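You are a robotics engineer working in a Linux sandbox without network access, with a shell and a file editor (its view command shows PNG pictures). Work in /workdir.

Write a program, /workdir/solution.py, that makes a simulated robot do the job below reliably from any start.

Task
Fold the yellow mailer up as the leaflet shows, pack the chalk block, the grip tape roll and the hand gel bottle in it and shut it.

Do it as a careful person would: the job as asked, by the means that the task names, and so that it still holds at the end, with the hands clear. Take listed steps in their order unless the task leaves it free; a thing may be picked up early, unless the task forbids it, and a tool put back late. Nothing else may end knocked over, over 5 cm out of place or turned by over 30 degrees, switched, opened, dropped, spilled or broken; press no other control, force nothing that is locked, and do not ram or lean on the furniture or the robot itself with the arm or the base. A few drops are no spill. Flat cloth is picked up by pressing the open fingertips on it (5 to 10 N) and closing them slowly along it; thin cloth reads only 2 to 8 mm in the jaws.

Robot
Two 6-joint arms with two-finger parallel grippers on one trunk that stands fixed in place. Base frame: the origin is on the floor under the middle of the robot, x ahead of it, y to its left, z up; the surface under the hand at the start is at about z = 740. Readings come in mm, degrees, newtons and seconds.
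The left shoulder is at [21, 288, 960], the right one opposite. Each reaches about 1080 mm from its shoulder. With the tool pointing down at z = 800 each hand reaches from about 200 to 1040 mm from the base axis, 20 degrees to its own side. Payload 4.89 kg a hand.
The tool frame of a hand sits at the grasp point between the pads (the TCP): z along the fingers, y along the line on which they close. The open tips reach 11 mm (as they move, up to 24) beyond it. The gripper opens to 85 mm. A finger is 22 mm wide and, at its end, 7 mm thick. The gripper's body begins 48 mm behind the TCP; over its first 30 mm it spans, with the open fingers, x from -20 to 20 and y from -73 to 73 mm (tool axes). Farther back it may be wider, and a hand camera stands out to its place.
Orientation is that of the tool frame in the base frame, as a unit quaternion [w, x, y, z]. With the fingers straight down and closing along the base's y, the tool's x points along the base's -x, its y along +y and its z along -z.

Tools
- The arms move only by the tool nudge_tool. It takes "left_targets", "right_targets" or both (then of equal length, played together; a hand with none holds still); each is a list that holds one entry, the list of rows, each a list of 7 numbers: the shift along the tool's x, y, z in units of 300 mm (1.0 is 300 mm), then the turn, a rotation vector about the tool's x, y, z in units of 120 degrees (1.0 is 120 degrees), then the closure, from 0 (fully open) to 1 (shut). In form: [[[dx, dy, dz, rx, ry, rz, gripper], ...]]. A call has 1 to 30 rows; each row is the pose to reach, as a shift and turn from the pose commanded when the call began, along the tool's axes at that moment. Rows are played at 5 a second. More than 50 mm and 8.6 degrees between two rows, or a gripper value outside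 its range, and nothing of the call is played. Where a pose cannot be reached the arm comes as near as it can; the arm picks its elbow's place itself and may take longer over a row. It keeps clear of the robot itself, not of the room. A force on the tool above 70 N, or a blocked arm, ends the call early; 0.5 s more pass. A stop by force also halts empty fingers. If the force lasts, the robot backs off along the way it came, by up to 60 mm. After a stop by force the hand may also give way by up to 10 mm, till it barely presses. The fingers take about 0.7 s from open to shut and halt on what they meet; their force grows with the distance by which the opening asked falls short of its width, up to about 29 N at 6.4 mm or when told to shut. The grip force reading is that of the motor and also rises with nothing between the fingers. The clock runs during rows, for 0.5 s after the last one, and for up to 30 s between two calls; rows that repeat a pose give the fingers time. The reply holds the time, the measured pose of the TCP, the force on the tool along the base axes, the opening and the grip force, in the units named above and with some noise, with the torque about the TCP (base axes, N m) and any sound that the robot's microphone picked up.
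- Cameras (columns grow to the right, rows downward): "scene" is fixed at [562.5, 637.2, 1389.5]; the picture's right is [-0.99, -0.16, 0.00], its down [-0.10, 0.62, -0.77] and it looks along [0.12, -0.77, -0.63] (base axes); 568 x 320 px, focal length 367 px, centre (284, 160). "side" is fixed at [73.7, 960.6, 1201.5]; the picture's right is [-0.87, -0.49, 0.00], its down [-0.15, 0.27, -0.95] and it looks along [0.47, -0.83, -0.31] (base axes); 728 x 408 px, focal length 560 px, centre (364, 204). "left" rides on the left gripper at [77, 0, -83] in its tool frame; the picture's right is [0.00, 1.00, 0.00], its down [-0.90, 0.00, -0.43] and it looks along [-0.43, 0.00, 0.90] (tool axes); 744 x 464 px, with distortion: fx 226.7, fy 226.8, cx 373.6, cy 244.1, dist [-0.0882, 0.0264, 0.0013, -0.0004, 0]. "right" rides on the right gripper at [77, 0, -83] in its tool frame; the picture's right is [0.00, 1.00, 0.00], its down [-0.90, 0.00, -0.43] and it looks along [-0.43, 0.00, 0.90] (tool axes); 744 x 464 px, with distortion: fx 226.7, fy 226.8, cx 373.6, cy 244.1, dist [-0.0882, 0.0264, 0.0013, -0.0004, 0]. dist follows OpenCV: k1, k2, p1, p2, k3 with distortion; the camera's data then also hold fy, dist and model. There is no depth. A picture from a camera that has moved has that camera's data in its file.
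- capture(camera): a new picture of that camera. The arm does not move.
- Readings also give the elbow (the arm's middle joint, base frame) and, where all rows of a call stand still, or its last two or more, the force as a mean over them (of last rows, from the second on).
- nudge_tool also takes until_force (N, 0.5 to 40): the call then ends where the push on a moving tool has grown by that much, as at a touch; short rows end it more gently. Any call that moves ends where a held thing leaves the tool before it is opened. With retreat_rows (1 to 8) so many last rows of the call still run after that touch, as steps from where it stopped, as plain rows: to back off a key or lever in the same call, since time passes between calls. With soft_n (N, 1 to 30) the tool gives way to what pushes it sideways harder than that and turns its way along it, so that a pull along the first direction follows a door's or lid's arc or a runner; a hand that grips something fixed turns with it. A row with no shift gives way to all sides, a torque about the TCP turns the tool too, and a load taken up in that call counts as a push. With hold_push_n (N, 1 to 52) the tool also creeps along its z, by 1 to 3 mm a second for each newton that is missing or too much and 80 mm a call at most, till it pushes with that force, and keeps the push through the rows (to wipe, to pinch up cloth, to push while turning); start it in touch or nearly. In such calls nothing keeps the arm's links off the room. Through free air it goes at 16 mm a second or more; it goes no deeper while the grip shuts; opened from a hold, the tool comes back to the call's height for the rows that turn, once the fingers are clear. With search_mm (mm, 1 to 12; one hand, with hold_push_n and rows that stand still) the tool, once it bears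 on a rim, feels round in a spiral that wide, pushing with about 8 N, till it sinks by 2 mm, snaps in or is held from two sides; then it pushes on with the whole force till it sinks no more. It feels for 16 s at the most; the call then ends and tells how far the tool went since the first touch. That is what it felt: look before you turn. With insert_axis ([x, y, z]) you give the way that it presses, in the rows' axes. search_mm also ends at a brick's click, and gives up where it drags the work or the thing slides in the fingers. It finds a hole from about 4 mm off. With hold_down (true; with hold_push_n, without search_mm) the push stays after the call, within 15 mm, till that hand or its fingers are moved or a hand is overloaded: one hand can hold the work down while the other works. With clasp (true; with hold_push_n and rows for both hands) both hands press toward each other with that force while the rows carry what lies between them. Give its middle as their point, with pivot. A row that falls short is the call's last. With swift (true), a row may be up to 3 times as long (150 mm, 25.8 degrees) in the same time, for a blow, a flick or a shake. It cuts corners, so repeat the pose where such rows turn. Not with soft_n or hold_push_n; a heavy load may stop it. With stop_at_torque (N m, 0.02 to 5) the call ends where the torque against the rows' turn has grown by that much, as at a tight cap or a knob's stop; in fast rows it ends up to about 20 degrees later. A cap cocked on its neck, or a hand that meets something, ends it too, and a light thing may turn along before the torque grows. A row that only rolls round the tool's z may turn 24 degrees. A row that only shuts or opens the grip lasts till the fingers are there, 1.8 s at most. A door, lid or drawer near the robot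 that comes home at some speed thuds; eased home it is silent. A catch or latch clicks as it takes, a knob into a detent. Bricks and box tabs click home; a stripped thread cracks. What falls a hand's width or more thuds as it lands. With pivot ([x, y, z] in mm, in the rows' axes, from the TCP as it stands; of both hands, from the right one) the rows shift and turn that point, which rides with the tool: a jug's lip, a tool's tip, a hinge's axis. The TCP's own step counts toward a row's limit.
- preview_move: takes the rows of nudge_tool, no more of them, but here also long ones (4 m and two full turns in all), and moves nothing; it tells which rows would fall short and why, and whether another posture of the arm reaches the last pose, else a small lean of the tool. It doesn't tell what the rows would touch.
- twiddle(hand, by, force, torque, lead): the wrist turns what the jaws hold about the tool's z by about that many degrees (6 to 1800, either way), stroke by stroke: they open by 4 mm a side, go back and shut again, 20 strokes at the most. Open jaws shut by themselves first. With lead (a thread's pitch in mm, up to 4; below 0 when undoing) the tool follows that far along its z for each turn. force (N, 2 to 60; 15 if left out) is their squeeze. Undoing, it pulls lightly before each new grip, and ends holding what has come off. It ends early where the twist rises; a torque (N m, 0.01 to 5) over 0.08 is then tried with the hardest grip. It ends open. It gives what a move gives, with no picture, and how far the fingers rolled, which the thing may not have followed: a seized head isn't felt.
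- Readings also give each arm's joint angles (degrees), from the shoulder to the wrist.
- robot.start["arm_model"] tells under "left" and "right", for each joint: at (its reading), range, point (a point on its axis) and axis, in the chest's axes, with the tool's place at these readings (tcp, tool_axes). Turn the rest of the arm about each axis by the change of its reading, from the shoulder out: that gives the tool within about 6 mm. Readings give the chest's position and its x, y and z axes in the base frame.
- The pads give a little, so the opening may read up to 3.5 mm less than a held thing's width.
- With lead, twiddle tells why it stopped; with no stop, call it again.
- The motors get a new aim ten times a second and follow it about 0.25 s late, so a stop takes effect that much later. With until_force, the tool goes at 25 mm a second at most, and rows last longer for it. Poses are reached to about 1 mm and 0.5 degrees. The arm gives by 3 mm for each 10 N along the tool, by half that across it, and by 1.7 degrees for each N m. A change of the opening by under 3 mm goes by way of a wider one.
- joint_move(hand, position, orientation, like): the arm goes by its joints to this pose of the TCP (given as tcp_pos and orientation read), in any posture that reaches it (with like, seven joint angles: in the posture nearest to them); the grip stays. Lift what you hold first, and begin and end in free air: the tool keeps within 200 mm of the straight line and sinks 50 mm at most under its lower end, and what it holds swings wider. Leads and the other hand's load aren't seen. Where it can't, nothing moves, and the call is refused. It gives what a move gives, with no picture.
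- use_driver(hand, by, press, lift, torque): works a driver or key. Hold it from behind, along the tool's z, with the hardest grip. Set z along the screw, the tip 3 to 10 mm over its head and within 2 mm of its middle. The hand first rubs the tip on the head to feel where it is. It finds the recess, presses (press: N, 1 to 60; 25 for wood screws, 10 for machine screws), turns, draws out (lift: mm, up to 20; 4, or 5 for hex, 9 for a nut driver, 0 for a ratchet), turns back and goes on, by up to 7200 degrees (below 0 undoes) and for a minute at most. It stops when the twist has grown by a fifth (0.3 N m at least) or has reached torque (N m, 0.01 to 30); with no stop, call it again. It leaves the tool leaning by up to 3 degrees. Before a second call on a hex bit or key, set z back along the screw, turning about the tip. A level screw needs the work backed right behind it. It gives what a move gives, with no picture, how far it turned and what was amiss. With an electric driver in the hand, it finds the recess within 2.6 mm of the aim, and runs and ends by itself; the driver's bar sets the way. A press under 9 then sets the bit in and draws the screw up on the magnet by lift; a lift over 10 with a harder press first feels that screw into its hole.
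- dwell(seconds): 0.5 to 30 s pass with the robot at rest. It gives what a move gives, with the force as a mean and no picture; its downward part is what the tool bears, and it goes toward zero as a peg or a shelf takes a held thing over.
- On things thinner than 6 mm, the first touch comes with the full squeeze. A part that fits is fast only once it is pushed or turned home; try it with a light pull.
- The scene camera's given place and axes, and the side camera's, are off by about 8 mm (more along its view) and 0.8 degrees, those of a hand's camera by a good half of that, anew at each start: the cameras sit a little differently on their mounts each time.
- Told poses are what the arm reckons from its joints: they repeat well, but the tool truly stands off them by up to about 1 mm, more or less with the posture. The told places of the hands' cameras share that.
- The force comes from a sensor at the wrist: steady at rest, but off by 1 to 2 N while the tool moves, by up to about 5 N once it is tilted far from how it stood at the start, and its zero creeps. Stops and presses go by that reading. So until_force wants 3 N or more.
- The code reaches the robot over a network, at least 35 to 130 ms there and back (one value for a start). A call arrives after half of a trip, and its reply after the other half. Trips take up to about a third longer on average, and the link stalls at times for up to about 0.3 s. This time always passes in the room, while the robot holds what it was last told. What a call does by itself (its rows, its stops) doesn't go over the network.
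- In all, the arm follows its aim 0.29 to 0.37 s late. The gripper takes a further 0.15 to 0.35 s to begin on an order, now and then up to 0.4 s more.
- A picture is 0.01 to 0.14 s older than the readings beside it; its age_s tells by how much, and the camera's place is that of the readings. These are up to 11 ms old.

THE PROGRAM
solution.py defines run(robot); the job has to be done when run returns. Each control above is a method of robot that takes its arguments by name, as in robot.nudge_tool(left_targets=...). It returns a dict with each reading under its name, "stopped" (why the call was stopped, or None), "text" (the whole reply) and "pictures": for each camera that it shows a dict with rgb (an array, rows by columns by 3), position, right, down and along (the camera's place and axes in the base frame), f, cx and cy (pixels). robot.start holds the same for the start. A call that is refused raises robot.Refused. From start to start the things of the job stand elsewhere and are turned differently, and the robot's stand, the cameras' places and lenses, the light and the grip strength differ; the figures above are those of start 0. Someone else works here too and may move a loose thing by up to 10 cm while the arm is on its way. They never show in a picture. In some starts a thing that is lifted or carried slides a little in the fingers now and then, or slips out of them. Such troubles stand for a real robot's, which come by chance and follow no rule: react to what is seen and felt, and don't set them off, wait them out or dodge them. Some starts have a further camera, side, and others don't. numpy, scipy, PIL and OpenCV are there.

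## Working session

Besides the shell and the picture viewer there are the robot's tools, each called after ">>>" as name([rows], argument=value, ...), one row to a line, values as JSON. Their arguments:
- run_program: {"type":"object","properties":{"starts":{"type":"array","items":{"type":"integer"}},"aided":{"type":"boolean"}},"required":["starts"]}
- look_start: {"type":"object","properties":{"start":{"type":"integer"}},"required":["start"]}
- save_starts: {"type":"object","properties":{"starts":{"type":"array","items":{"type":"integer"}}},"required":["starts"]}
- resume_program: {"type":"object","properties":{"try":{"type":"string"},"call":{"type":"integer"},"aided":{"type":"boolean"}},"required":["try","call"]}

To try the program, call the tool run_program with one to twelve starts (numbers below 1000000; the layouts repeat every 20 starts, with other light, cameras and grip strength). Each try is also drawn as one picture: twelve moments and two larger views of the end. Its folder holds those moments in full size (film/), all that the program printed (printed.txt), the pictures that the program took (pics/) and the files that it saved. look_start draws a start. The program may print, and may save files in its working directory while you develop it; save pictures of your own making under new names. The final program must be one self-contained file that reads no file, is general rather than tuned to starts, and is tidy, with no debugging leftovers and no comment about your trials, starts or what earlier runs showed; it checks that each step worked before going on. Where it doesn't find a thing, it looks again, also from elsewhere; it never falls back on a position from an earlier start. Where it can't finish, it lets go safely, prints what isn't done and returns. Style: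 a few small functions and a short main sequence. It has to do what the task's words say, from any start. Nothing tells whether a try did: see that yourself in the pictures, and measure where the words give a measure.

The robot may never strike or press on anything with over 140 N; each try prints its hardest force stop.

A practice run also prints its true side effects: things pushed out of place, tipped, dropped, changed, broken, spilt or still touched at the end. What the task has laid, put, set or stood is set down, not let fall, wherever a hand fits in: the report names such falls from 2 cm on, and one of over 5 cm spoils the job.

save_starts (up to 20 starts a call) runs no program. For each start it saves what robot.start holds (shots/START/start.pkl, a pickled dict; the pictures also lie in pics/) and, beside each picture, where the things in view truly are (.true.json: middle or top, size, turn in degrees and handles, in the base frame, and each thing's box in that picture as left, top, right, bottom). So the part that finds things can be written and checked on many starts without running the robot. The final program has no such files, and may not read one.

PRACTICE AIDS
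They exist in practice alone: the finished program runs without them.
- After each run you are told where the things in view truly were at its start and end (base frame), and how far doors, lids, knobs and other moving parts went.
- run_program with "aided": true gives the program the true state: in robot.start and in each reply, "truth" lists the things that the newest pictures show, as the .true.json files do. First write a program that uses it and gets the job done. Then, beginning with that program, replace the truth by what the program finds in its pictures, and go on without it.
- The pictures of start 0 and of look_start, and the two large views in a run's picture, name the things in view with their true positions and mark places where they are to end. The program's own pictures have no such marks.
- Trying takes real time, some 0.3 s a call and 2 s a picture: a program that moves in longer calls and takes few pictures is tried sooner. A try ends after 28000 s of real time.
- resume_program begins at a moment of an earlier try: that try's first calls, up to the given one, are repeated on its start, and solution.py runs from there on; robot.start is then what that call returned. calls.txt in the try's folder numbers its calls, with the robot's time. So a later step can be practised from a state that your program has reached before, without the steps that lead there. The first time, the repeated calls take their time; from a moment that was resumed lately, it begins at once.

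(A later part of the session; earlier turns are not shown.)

```bash
cd /workdir && cat parts.txt && cat arms.py
```

```text
arms.py fold.py sides.py
import re

import cv2
import numpy as np
from scipy.optimize import least_squares
from scipy.spatial.transform import Rotation

HANDS = ('left', 'right')
SIDE = {'left': -1, 'right': 1}
OTHER = {'left': 'right', 'right': 'left'}
TABLE = 740.0
DOWN = np.diag([-1.0, 1.0, -1.0])


class Failed(Exception):
    """A step did not work and cannot be put right."""


def sind(a):
    return np.sin(np.radians(a))


def cosd(a):
    return np.cos(np.radians(a))


def unit(v):
    return np.asarray(v, float) / max(np.linalg.norm(v), 1e-9)


def turn(x=0.0, y=0.0, z=0.0):
    return Rotation.from_rotvec(np.radians([x, y, z])).as_matrix()


def wrap(angle, period=360.0):
    return (angle + period / 2) % period - period / 2


# ---------------------------------------------------------------- arms
# A hand pose is [x, y, z, lean about x, lean about y, roll, gap]: the point between the ends of the
# fingers, the turn from "fingers down, camera toward the robot", and the opening, in the base frame.

def axes(pose):
    return turn(pose[3], pose[4]) @ turn(z=pose[5]) @ DOWN


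def finger_length(gap):
    """How far the finger ends stand beyond the TCP."""
    return np.sqrt(57.5 ** 2 - (gap / 2 - 5.5) ** 2) - 33.4


def tcp(pose):
    return pose[:3] - finger_length(pose[6]) * axes(pose)[:, 2]


def resting(pose):
    """The pose raised so that the lowest corner of the fingers has its height."""
    slope = np.abs(axes(pose)[2])
    return shifted(pose, z=11 * slope[0] + (pose[6] / 2 + 7) * slope[1])


def shifted(pose, x=0.0, y=0.0, z=0.0):
    return pose + [x, y, z, 0, 0, 0, 0]


def opened(pose, gap):
    return np.r_[pose[:6], gap]


def steps(start, waypoints, mm):
    """Rows through the waypoints, short enough for nudge_tool."""
    rows = []
    for goal in waypoints:
        change = goal - start
        n = int(np.ceil(max(np.linalg.norm(change[:3]) / mm, np.linalg.norm(change[3:6]) / 7.5, 1)))
        rows += [start + change * k / n for k in range(1, n + 1)]
        start = goal
    return rows


class Arms:
    """Plays paths of hand poses and keeps track of the poses last commanded."""

    def __init__(self, robot):
        self.robot, self.reply = robot, robot.start
        self.pose = {hand: self.measured(hand) for hand in HANDS}

    def measured(self, hand):
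        w, x, y, z = self.reply[hand + '_orientation']
        frame = Rotation.from_quat([x, y, z, w]).as_matrix()
        up = -frame[:, 2]
        lean = unit(np.cross([0, 0, 1], up)) * np.degrees(np.arccos(np.clip(up[2], -1, 1)))
        flat = turn(*lean).T @ frame @ DOWN
        gap = np.clip(self.reply[hand + '_grip_width'], 0, 85)
        end = np.array(self.reply[hand + '_tcp_pos']) - finger_length(gap) * up
        return np.r_[end, lean[:2], np.degrees(np.arctan2(flat[1, 0], flat[0, 0])), gap]

    def force(self, hand):
        return np.array(self.reply.get(hand + '_mean force', self.reply[hand + '_wrist_force']))

    def play(self, paths, **options):
        """Plays up to 30 rows for one or both hands; tells whether all of them were reached."""
        targets = {}
        for hand, rows in paths.items():
            origin, frame = tcp(self.pose[hand]), axes(self.pose[hand])
            targets[hand + '_targets'] = [[
                np.r_[frame.T @ (tcp(p) - origin) / 300,
                      np.degrees(Rotation.from_matrix(frame.T @ axes(p)).as_rotvec()) / 120,
                      np.clip(1 - p[6] / 85, 0, 1)].tolist() for p in rows]]
            self.pose[hand] = rows[-1]
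        self.reply = self.robot.nudge_tool(**targets, **options)
        astray = [hand for hand in paths if self.reply['stopped'] or hand + ' hand out of reach' in self.reply['text']]
        for hand in astray:
            self.pose[hand] = opened(self.measured(hand), self.pose[hand][6])
        return not astray

    def move(self, paths, mm=40, still=0):
        """Takes the hands through their waypoints at `mm` a row, then rests for `still` rows."""
        rows = {hand: steps(self.pose[hand], list(path) + [path[-1]] * still, mm) for hand, path in paths.items()}
        while any(rows.values()):
            done = min(30, max(map(len, rows.values())))
            if not self.play({hand: (r + r[-1:] * done)[:done] for hand, r in rows.items() if r}):
                reason = self.reply['stopped'] or 'a pose is out of reach'
                if 'left the tool' not in reason:
                    raise Failed(reason)
                done = int(re.search(r'row (\d+)', reason).group(1)) - 1
                rows = {hand: r and r[:done] + steps(self.pose[hand], r[done:] or r[-1:], mm) for hand, r in rows.items()}
            rows = {hand: r[done:] for hand, r in rows.items()}

    def wait(self, seconds):
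        parts = int(np.ceil(seconds / 30))
        for _ in range(parts):
            self.reply = self.robot.dwell(seconds=seconds / parts)


class Frame:
    """The mailer's own axes: X along it, Y toward the lid, origin under the middle of its bottom."""

    def __init__(self, x, y, yaw):
        self.origin, self.yaw, self.axes = np.array([x, y, TABLE]), yaw, turn(z=yaw)

    def point(self, p):
        return self.origin + np.asarray(p, float) @ self.axes.T

    def local(self, p):
        return (np.asarray(p, float) - self.origin) @ self.axes

    def pose(self, hand, x, y, z, out=0.0, back=0.0, roll=0.0, gap=0.0):
        """A hand pose; x, the lean `out` and the roll count toward the hand's own side."""
        s = SIDE[hand]
        lean = self.axes @ [-back, s * out, 0]
        return np.r_[self.point([s * x, y, z]), lean[:2], wrap(self.yaw + 90) + s * roll, gap]
```

```bash
cd /workdir && cat fold.py sides.py dbg.py e8.py res.sh mk.sh lg sheet
```

```text
# ---------------------------------------------------------------- folding
CARD = 2.8          # thickness
WALL_Y = 59.0       # front and back crease
SIDE_X = 98.3       # side creases
EAR_X = 94.8        # ear creases
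HEIGHT = 55.0       # walls, crease to crease
OVERHANG = 20.0     # the table's edge lies this far in front of the middle while folding
NOTCH = (120.0, 122.0)
SHOULDER = {'left': (60.0, 420.0), 'right': (60.0, -420.0)}


def within_reach(hand, point, roll):
    """A pose with the finger ends at that point, the wrist leaning toward the shoulder as far as it must."""
    away = point[:2] - SHOULDER[hand]
    lean = np.degrees(np.arcsin(np.clip((np.linalg.norm(away) - 885) / 266, 0, 0.7))) * unit(away)
    pose = np.r_[point, lean[1], -lean[0], roll, 0.0]
    frame = axes(pose)
    corner = sum(size * np.tanh(frame[2, k] * 10) * frame[:, k] for k, size in ((0, 11), (1, 7)))
    return resting(shifted(pose, corner[0], corner[1]))


def slide(arms, route):
    """Cages the flat blank with a fingertip in each notch beside the lid and slides it along the route."""
    middle_yaw = (route[0][2] + route[-1][2]) / 2
    flip = 1 if sind(middle_yaw) < 0 else -1
    spin = wrap(middle_yaw + 90, 180) - middle_yaw

    def fingers(place, spread=0.0, z=-0.5):
        frame = Frame(*place)
        return {hand: within_reach(hand, frame.point([flip * SIDE[hand] * (NOTCH[0] + spread), NOTCH[1] + spread / 4, z]),
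                                   place[2] + spin) for hand in HANDS}

    def both(poses, **options):
        arms.move({hand: [p[hand] for p in poses] for hand in HANDS}, **options)

    both([fingers(route[0], 14, 70), fingers(route[0], 14, 20)])
    both([fingers(route[0], 14, 2), fingers(route[0], 14), fingers(route[0], 14), fingers(route[0])], mm=6)
    places = [np.array(route[0], float)]
    for goal in map(np.array, route[1:]):
        change = goal - places[-1]
        n = int(np.ceil((np.hypot(*change[:2]) + 3 * abs(change[2])) / 6.5)) + 1
        places += list(np.linspace(places[-1], goal, n + 1)[1:])
    both([fingers(p) for p in places], mm=45, still=1)
    both([fingers(route[-1], 4), fingers(route[-1], 6, 8), fingers(route[-1], 8, 70)], mm=25)


def hold_down(arms, box, hand, x=45.0, y=15.0, over=85.0, back=0.0):
    """Presses the card on the table with the closed fingers."""
    spot = resting(box.pose(hand, x, y, CARD, out=30, back=back))
    arms.move({hand: [shifted(spot, z=over), shifted(spot, z=12)]})
    before = arms.force(hand)
    arms.move({hand: [shifted(spot, z=-13)]}, mm=5, still=2)
    if arms.force(hand)[2] - before[2] < 10:
        raise Failed('the mailer is not under the holding hand')


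def let_go(arms, hand, height=100.0):
    here = arms.pose[hand]
    arms.move({hand: [shifted(here, z=7), shifted(here, z=14), shifted(here, z=TABLE + height - here[2])]})


def behind(box, hand, contact, normal, reach, **lean):
    """The closed fingers behind a panel: they touch its edge at `contact`, `reach` mm from their ends."""
    pose = box.pose(hand, *contact, **lean)
    frame = axes(pose)
    normal = box.axes @ (np.array(normal) * [SIDE[hand], 1, 1])
    across = unit(normal - (normal @ frame[:, 2]) * frame[:, 2])
    thickness = 11 * abs(across @ frame[:, 0]) + 12 * abs(across @ frame[:, 1])
    return shifted(pose, *(reach * frame[:, 2] - thickness * across))


def fold_back_wall(arms, box):
    """Rocks the blank over the table's edge, gets a finger under the lid and bends the back wall far over with it."""
    def rocker(tilt):
        return resting(box.pose('right', 45, -OVERHANG - 68 * cosd(tilt) - 11, CARD - 68 * sind(tilt), out=30))

    def under(angle, x=83.0):
        contact = (x, WALL_Y + 191 * cosd(angle), 191 * sind(angle))
        return behind(box, 'left', contact, (0, -sind(angle), cosd(angle)), 27, out=52, back=19, roll=-70)

    def on_back(angle, r):
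        part = np.interp(r, [46, 180], [0, 1])
        contact = (60 * part, WALL_Y + r * cosd(angle), CARD / 2 + r * sind(angle))
        return against(box, 'left', contact, (0, sind(angle), -cosd(angle)), out=25 + 25 * part, back=15, roll=-70)

    def swing(start, end, step):
        arms.move({'left': [under(a) for a in np.arange(start, end, step)] + [under(end)]}, still=2)

    arms.move({'right': [shifted(rocker(0), z=70), shifted(rocker(0), z=10)], 'left': [shifted(under(20, 125), z=50), under(20, 120)]})
    arms.move({'right': [rocker(0), rocker(7), rocker(14)]}, mm=5)
    arms.move({'left': [under(16.5, 105), under(16.5), under(19)]}, mm=15)
    note('under', 'right', 'left')
    arms.move({'right': [shifted(rocker(14), z=15), shifted(rocker(0), z=25)]})
    hold_down(arms, box, 'right', 40, 15, over=25, back=-10)
    note('held', 'right', 'left')
    swing(19, 85, 1.3)
    note('85', 'right', 'left')
    swing(80, 38, -7)
    note('back', 'right', 'left')
    let_go(arms, 'right', 35)
    hold_down(arms, box, 'right', 145, 2, over=25)
    note('held', 'right', 'left')
    swing(40, 75, 5)
    swing(75, 130, 1.3)
    note('130', 'right', 'left')
    down = [on_back(130, r) for r in (180, 140, 90, 46)]
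    arms.move({'left': down}, mm=15)
    note('slid down', 'right', 'left')
    arms.move({'left': [on_back(a, 46) for a in range(133, 155, 3)]}, still=2)
    note('back 154', 'right', 'left')
    arms.wait(13)
    arms.move({'left': [on_back(140, 46)] + down[::-1]}, mm=20)
    swing(125, 80, -7)
    note('released', 'right', 'left')
    arms.move({'left': [under(66, 130), box.pose('left', 190, 60, 220, out=35), box.pose('left', 120, -10, 130, out=30)]})
    let_go(arms, 'right')


def fold_front_wall(arms, box):
    def pushing(angle, r=44.0):
        return box.pose('right', 55, -WALL_Y - r * cosd(angle) - 5, r * sind(angle) - 5, back=-35, roll=90)

    hold_down(arms, box, 'left')
    arms.move({'right': [box.pose('right', 55, -140, 60, back=-35, roll=90), box.pose('right', 55, -132, -22, back=-35, roll=90)]})
    arms.move({'right': [pushing(-20)] + [pushing(a) for a in (*range(-5, 130, 12), *range(132, 154, 3))]}, mm=15, still=2)
    note('front 140', 'right', 'left')
    arms.wait(13)
    arms.move({'right': [pushing(a) for a in range(140, 49, -15)]}, still=2)
    note('front released', 'right', 'left')


def against(box, hand, contact, normal, **lean):
    """The closed fingers with their end on a panel at `contact`, on the side to which `normal` points."""
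    pose = box.pose(hand, *contact, **lean)
    normal = box.axes @ (np.array(normal) * [SIDE[hand], 1, 1])
    x, y, z = axes(pose).T @ normal
    return shifted(pose, *(normal * (CARD / 2 + 11 * abs(x) + max(7 * abs(y), 12.7 * abs(y) + 4 * z))))


def ear_pose(box, hand, end, angle, wall=87.0, r=40.0):
    """The finger behind an ear of the front (end = -1) or the back wall (end = 1)."""
    up, inward = np.array([0, end * cosd(wall), sind(wall)]), np.array([0, -end * sind(wall), cosd(wall)])
    along = np.array([1.0, 0, 0])
    contact = [EAR_X, end * WALL_Y, CARD / 2] + 13 * up + r * (cosd(angle) * along + sind(angle) * inward)
    if end > 0:
        lean = dict(out=np.interp(angle, [45, 90, 150], [42, 28, 12]), back=np.interp(angle, [45, 120], [0, -12]))
    else:
        lean = dict(out=np.interp(angle, [0, 60, 150], [15, 20, 12]), back=np.interp(angle, [30, 110], [-15, 0]))
    pose = against(box, hand, contact, sind(angle) * along - cosd(angle) * inward, **lean)
    return shifted(pose, z=max(0.0, resting(box.pose(hand, 0, 0, CARD + 4, **lean))[2] - pose[2]))


def fold_ear(arms, box, hand, end):
    start = ear_pose(box, hand, end, -18)
    away = box.axes @ [SIDE[hand] * 35, 0, 75]
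    arms.move({hand: [shifted(start, *away), start]})
    arms.move({hand: [ear_pose(box, hand, end, a) for a in range(-6, 151, 12)]}, still=12)
    note('ear', hand)
    arms.move({hand: [ear_pose(box, hand, end, a) for a in range(135, 59, -15)] + [shifted(ear_pose(box, hand, end, 60), *away)]})
    note('ear released', hand)


def side_under(box, hand, angle, r=92.0):
    contact = (SIDE_X + r * cosd(angle), -55.5, r * sind(angle))
    return behind(box, hand, contact, (-sind(angle), 0, cosd(angle)), np.interp(angle, [20, 70], [30, 24]),
                  back=np.interp(angle, [30, 90], [-35, -28]), out=np.interp(angle, [30, 90], [0, 12]))


def side_over(box, hand, angle, d=42.0):
    """The finger on the inner wall, which is turned by `angle` from pointing straight up."""
    top = np.array([SIDE_X - 6.7 * sind(angle / 2), 0, CARD / 2 + HEIGHT + 6.7 * cosd(angle / 2)])
    contact = top + d * np.array([-sind(angle), 0, cosd(angle)]) + [0, np.interp(angle, [0, 50], [-35, -5]), 0]
    return against(box, hand, contact, (cosd(angle), 0, sind(angle)), out=np.interp(angle, [0, 40, 80], [18, 10, 0]),
                   back=np.interp(angle, [0, 50], [-22, 0]))


def astride(box, hand, inner_x, inner_z, out, gap):
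    """The jaws across the side wall, given by the end of the inner pad."""
    return box.pose(hand, inner_x + gap / 2 * cosd(out), -5, inner_z - gap / 2 * sind(out), out=out, gap=gap)


def roll_side(arms, box, hand):
    """Raises a side wall from under its overhanging corner, rolls the inner wall over and pinches the tabs home."""
    start = side_under(box, hand, -4)
    arms.move({hand: [box.pose(hand, 190, -70, 90, back=-25), shifted(start, *(box.axes @ [0, -30, 30])), shifted(start, *(box.axes @ [0, -30, 0]))]})
    arms.move({hand: [start]}, mm=12)
    arms.move({hand: [side_under(box, hand, a) for a in range(0, 89, 4)]}, still=1)
    note('side up', hand)
    arms.move({hand: [side_over(box, hand, a) for a in range(0, 86, 5)]}, mm=8, still=1)
    note('side over', hand)
    for k in ((51, 65, 0, 20), (51, 64, 0, 40), (51, 63, 0, 56), (51, 56, 12, 56), (52, 42, 15, 55), (55, 28, 15, 52)):
        arms.move({hand: [astride(box, hand, *k)]}, mm=6, still=1)
        note(str(k), hand)
    let_go(arms, OTHER[hand], 30)
    for k in ((62, 24, 8, 42), (68, 22, 4, 35), (74, 22, 2, 28), (80, 22, 0, 21), (85, 22, 0, 16), (88, 22, 0, 12), (92, 22, 0, 6), (95, 22, 0, 0)):
        arms.move({hand: [astride(box, hand, *k)]}, mm=6, still=1)
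        note(str(k), hand)
    arms.move({hand: [astride(box, hand, 82, 22, 0, 26)]}, still=4)
    note('open', hand)
import builtins, pickle
np.set_printoptions(suppress=True)
_log = open('log.txt', 'w')
def print(*a, **k):
    builtins.print(*a, **k, file=_log, flush=True)
G = {}
def truth(r):
    t = r.get('truth')
    if isinstance(t, dict): t = t.get('things', t)
    return {x['name'].replace('yellow mailer ', ''): x for x in (t or [])}
def true_place(r):
    m = truth(r)['yellow mailer']; return (m['centre'][0], m['centre'][1], m['yaw'])
def angles(r):
    ab = lambda k: ''.join(w[0] for w in k.split()[:-1]) + k.split()[-1][:4]
    return ' '.join('%s=%d' % (ab(k), round(v['now'])) for k, v in sorted(truth(r).items()) if 'now' in v and abs(v['now']) > 0.6)
def note(tag, *hands):
    a = G['arms']; r = a.reply; box = G.get('box') or Frame(0, 0, 0); m = truth(r).get('yellow mailer', {})
    s = '#%d %s t%.0f' % (G['n'][0], tag, r['t'])
    for h in hands:
        s += ' | %s %s d%s F%s g%.0f' % (h[0], box.local(a.measured(h)[:3]).round().astype(int), ((a.measured(h) - a.pose[h])[:3] @ box.axes).round(1), (a.force(h) @ box.axes).round(1), r[h + '_grip_width'])
    print(s, '|', angles(r), m.get('centre'), m.get('yaw'))
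class Counting:
    def __init__(s, robot, n): s._r = robot; s.start = robot.start; s.Refused = robot.Refused; G['n'] = [n]
    def __getattr__(s, k):
        f = getattr(s._r, k)
        def call(**kw):
            G['n'][0] += 1; r = f(**kw)
            if 'arms' in G:
                G.setdefault('state', {})[G['n'][0]] = {h: p.tolist() for h, p in G['arms'].pose.items()}; pickle.dump(G['state'], open('state.pkl', 'wb'))
            for l in r['text'].split('\n'):
                if any(w in l.lower() for w in ('sound', 'click', 'thud', 'hear', 'out of reach', 'stopped')): print('   #%d: %s' % (G['n'][0], l[:200]))
            return r
        return call
def begin(robot):
    n, poses = globals().get('RESUME', (0, {}))
    G['arms'] = Arms(Counting(robot, n)); G['arms'].pose.update({h: np.array(p) for h, p in poses.items()}); return G['arms']
def snap(*cams):
    for c in cams:
        try: G['arms'].robot.capture(camera=c)
        except Exception as e: pass
def where():
    G['box'] = Frame(*true_place(G['arms'].reply)); return G['box']
def run(robot):
    arms = begin(robot); h = 'right'
    try:
        fold_back_wall(arms, where()); snap('scene'); arms.wait(.5); note('back done')
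        fold_front_wall(arms, where()); snap('scene'); arms.wait(.5); note('front done'); box = where()
        arms.move({h: [box.pose(h, 110, -110, 90, back=-25, roll=40)]})
        fold_ear(arms, box, h, -1); fold_ear(arms, box, h, 1)
        roll_side(arms, box, h); snap('right')
    except Failed as e:
        print('FAILED', e); note('failed', 'left', 'right')
#!/bin/bash
# res.sh TRY CALL exp.py : build solution.py for a resume
cd /workdir
python3 -c "
import pickle,glob
s=pickle.load(open(glob.glob('runs/$1*/state.pkl')[0],'rb')); print('RESUME =',($2,s[$2]))" > tmp/resume.py
./mk.sh $(cat parts.txt) dbg.py tmp/resume.py $3
#!/bin/bash
cat "$@" > /workdir/solution.py
#!/bin/bash
cd /workdir; date +%H:%M; d=$(ls -d runs/* | tail -1); echo $d; cut -c1-${1:-300} $d/log.txt
#!/usr/bin/env python3
import sys,glob,cv2,numpy as np
# sheet pattern cols width [x0 y0 x1 y1]
d=sorted(glob.glob('/workdir/runs/*'))[-1]
pat=sys.argv[1]; fs=sorted(glob.glob(pat if '/' in pat else d+'/pics/*'+pat+'.png')); cols=int(sys.argv[2]); w=int(sys.argv[3])
ims=[]
for f in fs:
    im=cv2.imread(f)
    if len(sys.argv)>4: x0,y0,x1,y1=map(int,sys.argv[4:8]); im=im[y0:y1,x0:x1]
    im=cv2.resize(im,(w,int(w*im.shape[0]/im.shape[1])),interpolation=cv2.INTER_AREA if w<im.shape[1] else cv2.INTER_CUBIC); cv2.putText(im,f.split('/')[-1][:-4],(4,14),0,.45,(0,0,255)); ims.append(im)
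h=max(i.shape[0] for i in ims); ims=[np.pad(i,((0,h-i.shape[0]),(0,0),(0,0))) for i in ims]
while len(ims)%cols: ims.append(ims[0]*0)
cv2.imwrite('/workdir/tmp/sheet.png',np.vstack([np.hstack(ims[i:i+cols]) for i in range(0,len(ims),cols)]))
```

```bash
cd /workdir && ./lg 260 | tail -70; ls runs; nproc; free -g; cat tmp/g.py tmp/h3.py | head -80
```

```text
00:36
runs/026_start18
#10 under t24 | r [ 45 -98 -10] d[ 0.2 -0.7 -0.1] F[-1.1  0.2 -0.6] g0 | l [-68 239  36] d[-0.4 -0.3 -0. ] F[ 1.1 -0.6  4.7] g0 |  [455.0, 41.0, 746.0] -90.0
#13 held t28 | r [40 16  5] d[ 0.1  1.  10.3] F[ 0.  -1.5 23.7] g0 | l [-68 239  35] d[-0.6 -0.4 -0.2] F[ 0.4 -0.7  3.9] g0 | bwall=11 lid=8 [454.0, 41.0, 741.0] -91.0
#15 85 t40 | r [40 16  5] d[ 0.1  1.1 10.3] F[-0.4 -2.  24.2] g0 | l [-60  82 172] d[-0.3  0.3 -0. ] F[1.1 0.6 4. ] g0 | bwall=79 lid=10 [454.0, 41.0, 741.0] -91.0
#16 back t43 | r [40 16  5] d[ 0.1  1.1 10.3] F[-0.  -1.6 24.4] g0 | l [-67 213  92] d[-0.9 -0.7 -0.2] F[ 1.2 -0.3  4.5] g0 | bwall=36 lid=1 [454.0, 41.0, 741.0] -91.0
#19 held t48 | r [145   2   4] d[-0.1 -0.3 10.5] F[-0.  -6.9 28.6] g0 | l [-66 213  92] d[-0.6 -0.7  0.1] F[ 0.9 -0.9  4.5] g0 | bwall=35 lid=1 rwtop=2 [453.0, 40.0, 742.0] -91.0
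#22 130 t61 | r [145   2   4] d[-0.2  0.1 10.5] F[-0.4 -5.5 28.3] g0 | l [-54 -60 137] d[-0.5 -0.6  0.2] F[1.6 0.  4.8] g0 | bwall=129 lid=6 rlwing=-1 rwtop=2 [452.0, 40.0, 742.0] -90.0
#23 slid down t64 | r [145   2   4] d[-0.1  0.3 10.3] F[-0.7 -4.6 27.6] g0 | l [-1 35 42] d[-0.6 -0.3  0.9] F[-0.2  0.3  4. ] g0 | bwall=124 lid=1 rlwing=-1 rwtop=2 [452.0, 40.0, 742.0] -90.0
#24 back 154 t67 | r [145   2   4] d[-0.1  0.3 10.3] F[-0.5 -4.3 28.1] g0 | l [-1 23 33] d[-0.9  2.7  4.7] F[-0.5  6.4 13.7] g0 | bwall=141 lbear=-8 lid=1 rbear=-8 rlwing=-1 rwtop=2 [452.0, 40.0, 741.0] -90.0
#27 released t86 | r [145   3   4] d[ 0.   0.6 10.3] F[-0.9 -4.4 27.7] g0 | l [-61  99 168] d[-0.7 -0.1 -0.5] F[ 1.3 -0.8  4.9] g0 | bwall=85 lbear=-8 lid=1 rbear=-8 rlwing=-1 rwtop=2 [451.0, 40.0, 742.0] -90.0
#31 back done t93 | lbear=-8 lid=1 rbear=-8 rlwing=-1 rwtop=1 [451.0, 40.0, 742.0] -90.0
#35 front 140 t106 | r [ 55 -27  22] d[-0.2 -1.8  7. ] F[ 2.5 -7.7 18.3] g0 | l [-45  17   4] d[-0.4  1.7 10.4] F[ 1.2 -0.7 32.5] g0 | bwall=82 fwall=146 lbear=-8 lfear=-24 lid=1 rfear=-24 rwtop=1 [453.0, 39.0, 741.0] -89.0
#37 front released t122 | r [ 56 -93  28] d[ 0.6 -0.7 -0.4] F[-0.1  0.7  2.3] g0 | l [-46  17   4] d[-0.5  2.  10.4] F[ 1.3 -0.6 33.2] g0 | bwall=82 fwall=88 lbear=-8 lfear=-13 lid=1 rfear=-13 [454.0, 40.0, 741.0] -89.0
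#39 front done t124 | bwall=82 fwall=88 lbear=-8 lfear=-13 lid=1 rfear=-13 [454.0, 40.0, 741.0] -89.0
#42 ear t134 | r [ 69 -26  16] d[ 0.6 -0.7 -0.5] F[ 1.   0.  -0.8] g0 | bwall=82 fwall=86 lbear=-8 lfear=-13 rbear=-8 rfear=147 rwtop=1 [454.0, 39.0, 741.0] -89.0
#43 ear released t137 | r [164 -33  91] d[ 0.7 -0.2 -0.2] F[-0.6  0.5 -0.4] g0 | bwall=82 fwall=84 lbear=-8 lfear=-13 lid=1 rfear=82 rwtop=1 [454.0, 39.0, 741.0] -89.0
#45 ear t144 | r [68 26 16] d[ 0.7 -0.9  0.2] F[ 0.4 -0.5  0.1] g0 | bwall=80 fwall=84 lbear=-8 lfear=-13 rbear=142 rfear=82 rlwing=-1 rwtop=1 [454.0, 39.0, 741.0] -89.0
#46 ear released t147 | r [162  31  91] d[ 0.4 -0.8  0.2] F[-0.2 -0.1 -1.3] g0 | bwall=79 fwall=84 lbear=-8 lfear=-13 rbear=79 rlwing=-1 rwtop=1 [454.0, 39.0, 741.0] -89.0
#49 side up t157 | r [110 -44  69] d[ 0.8 -0.4 -0. ] F[ 0.7 -0.   1.6] g0 | bwall=79 fwall=83 lbear=-8 lfear=-13 rbear=89 rfear=89 riwall=4 rowall=89 rwtop=4 [454.0, 39.0, 741.0] -89.0
#50 side over t162 | r [52 -6 68] d[ 0.3 -0.6  0.6] F[0.7 1.6 2.3] g0 | bwall=80 fwall=83 lbear=-8 lid=1 rbear=97 rfear=93 riwall=14 rowall=91 rwtop=66 [454.0, 39.0, 741.0] -89.0
#51 (51, 65, 0, 20) t164 | r [62 -6 65] d[ 0.7 -0.8  0.5] F[-0.1  0.6  1.5] g20 | bwall=80 fwall=83 lbear=-8 rbear=96 rfear=90 riwall=12 rlwing=-1 rowall=89 rwtop=72 [454.0, 39.0, 741.0] -89.0
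#52 (51, 64, 0, 40) t165 | r [71 -6 65] d[-0.1 -1.   0.7] F[-1.   0.4  1.1] g40 | bwall=80 fwall=83 lbear=-8 rbear=90 rfear=89 riwall=11 rlwing=-1 rowall=85 rwtop=79 [454.0, 39.0, 741.0] -89.0
#53 (51, 63, 0, 56) t166 | r [79 -6 64] d[ 0.1 -0.9  0.8] F[-0.1  0.7  2.7] g56 | bwall=81 fwall=83 lbear=-8 rbear=90 rfear=89 riwall=10 rlwing=-1 rowall=85 rwtop=80 [454.0, 39.0, 741.0] -89.0
#54 (51, 56, 12, 56) t168 | r [78 -6 51] d[-0.1 -0.6  0.8] F[-0.8  0.9  2.3] g56 | bwall=81 fwall=83 lbear=-8 rbear=90 rfear=89 riwall=16 rlwing=-1 rowall=85 rwtop=81 [454.0, 39.0, 741.0] -89.0
#55 (52, 42, 15, 55) t169 | r [79 -6 36] d[ 0.7 -0.5  1.2] F[-0.8  0.4  1.6] g56 | bwall=82 fwall=83 lbear=-8 lfear=-13 rbear=91 rfear=89 riwall=38 rowall=87 rwtop=76 [454.0, 39.0, 741.0] -89.0
#56 (55, 28, 15, 52) t171 | r [81 -6 23] d[ 1.  -1.   1.3] F[-0.4 -1.1  1.7] g53 | bwall=82 fwall=83 lbear=-8 lfear=-13 rbear=90 rfear=89 riwall=50 rowall=88 rwtop=80 [454.0, 39.0, 741.0] -89.0
#58 (62, 24, 8, 42) t174 | r [83 -5 21] d[ 0.4 -0.3  0.1] F[-0.3 -0.2  0.2] g42 | bwall=83 fwall=83 lbear=-8 lfear=-13 rbear=89 rfear=89 riwall=55 rowall=88 rwtop=82 [455.0, 36.0, 741.0] -88.0
#59 (68, 22, 4, 35) t176 | r [86 -5 21] d[ 0.6  0.  -0.1] F[-0.3 -0.1 -0.6] g33 | bwall=83 fwall=83 lbear=-8 lfear=-13 rbear=89 rfear=89 riwall=66 rowall=88 rwtop=82 [455.0, 38.0, 741.0] -89.0
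#60 (74, 22, 2, 28) t177 | r [89 -5 21] d[ 0.8 -0.4 -0.2] F[ 0.6 -0.3  0. ] g27 | bwall=83 fwall=83 lbear=-8 lfear=-13 rbear=89 rfear=89 riwall=72 rowall=88 rwtop=82 [455.0, 38.0, 742.0] -89.0
#61 (80, 22, 0, 21) t179 | r [91 -5 22] d[ 0.1 -0.3 -0.1] F[0.1 0.6 0.3] g18 | bwall=83 fwall=84 lbear=-8 rbear=89 rfear=89 riwall=84 rowall=89 rwtop=82 [455.0, 40.0, 742.0] -89.0
#62 (85, 22, 0, 16) t181 | r [94 -5 22] d[0.8 0.1 0.4] F[ 0.2  0.5 -0.1] g18 | bwall=83 fwall=84 lbear=-8 lfear=-13 rbear=89 rfear=89 riwall=87 rowall=89 rwtop=80 [455.0, 38.0, 742.0] -89.0
   #63: stopped in row 2 (right hand): the held thing left the tool; the commanded pose is now the measured one
#64 (88, 22, 0, 12) t184 | r [93 -5 22] d[-0.6  0.   0.3] F[-0.5  0.6 -0.6] g12 | bwall=83 fwall=84 lbear=-8 lfear=-13 rbear=90 rfear=90 riwall=109 rowall=90 rwtop=70 [455.0, 40.0, 741.0] -89.0
#65 (92, 22, 0, 6) t185 | r [95 -5 22] d[-0.3  0.1  0.3] F[ 0.7  0.6 -0.5] g9 | bwall=83 fwall=84 lbear=-8 lfear=-13 rbear=90 rfear=90 riwall=109 rowall=90 rwtop=71 [455.0, 40.0, 742.0] -89.0
#66 (95, 22, 0, 0) t187 | r [95 -5 22] d[-0.3 -0.   0.3] F[ 0.3  0.4 -0.5] g9 | bwall=83 fwall=84 lbear=-8 lfear=-13 rbear=90 rfear=90 riwall=110 rowall=90 rwtop=71 [455.0, 40.0, 742.0] -89.0
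#67 open t189 | r [95 -5 22] d[-0.2 -0.  -0.2] F[ 0.   0.7 -0.1] g26 | bwall=83 fwall=84 lbear=-8 lfear=-13 rbear=90 rfear=90 riwall=109 rowall=90 rwtop=70 [455.0, 40.0, 741.0] -89.0
002_start0
003_start16
004_start16
005_start16
006_start8
007_start16
008_start8
009_start18
010_start18
011_start18
012_start18
013_start18
014_start18
015_start18
016_start18
017_start18
018_start18
019_start18
020_start18
021_start18
022_start18
023_start18
024_start18
025_start18
026_start18
2
               total        used        free      shared  buff/cache   available
Mem:               3           0           3           0           0           3
Swap:              0           0           0
import sys; sys.path.insert(0,'/workdir')
import numpy as np, geo
from geo import clear, check, place
exec(open('/workdir/arms.py').read()+open('/workdir/fold.py').read()+open('/workdir/sides.py').read())
B=Frame(500,100,-90)
def L(pose): return (B.local(tcp(pose)), B.axes.T@axes(pose), 1-pose[6]/85)
def worst(pose, angs, skip=('tip',), skippan=()):
    parts=place(L(pose)); parts={k:v for k,v in parts.items() if k[:3] not in skip}
    return min((round(v,1),k,tuple(a.values())) for a in angs for k,v in clear(parts,a).items() if k[1] not in skippan)
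def low(pose): return min((round(P[:,2].min()),k) for k,P in place(L(pose)).items() if k[:3]!='tip')
np.set_printoptions(suppress=True,precision=1)
exec(open('/workdir/tmp/g.py').read())
hold=L(resting(B.pose('left',45,15,CARD,out=30)))
st=[]
W={'back':83,'front':83}
for e in (-18,0,45,90,120,150): st.append(('f%d'%e,{'left':hold,'right':L(ear_pose(B,'right',-1,e))},{**W,'fearR':max(e,0)}))
for e in (-18,0,45,90,120,150): st.append(('b%d'%e,{'left':hold,'right':L(ear_pose(B,'right',1,e))},{**W,'fearR':85,'bearR':max(e,0)}))
W.update(fearR=90,bearR=90)
for a in (0,20,45,70,90): st.append(('s%d'%a,{'left':hold,'right':L(side_under(B,'right',a))},{**W,'outerR':a}))
for a in (0,25,50,85): st.append(('o%d'%a,{'left':hold,'right':L(side_over(B,'right',a))},{**W,'outerR':90,'topR':a/2,'innerR':a/2}))
for a,k in ((85,(53,62.5,0,52)),(135,(55,25,15,50)),(180,(90,20,0,10))): st.append(('a%d'%a,{'left':hold,'right':L(astride(B,'right',*k))},{**W,'outerR':90,'topR':a/2,'innerR':a/2}))
check(st,centre=(456,40),draw='/workdir/tmp/chk.png',view=(-75,20))
```

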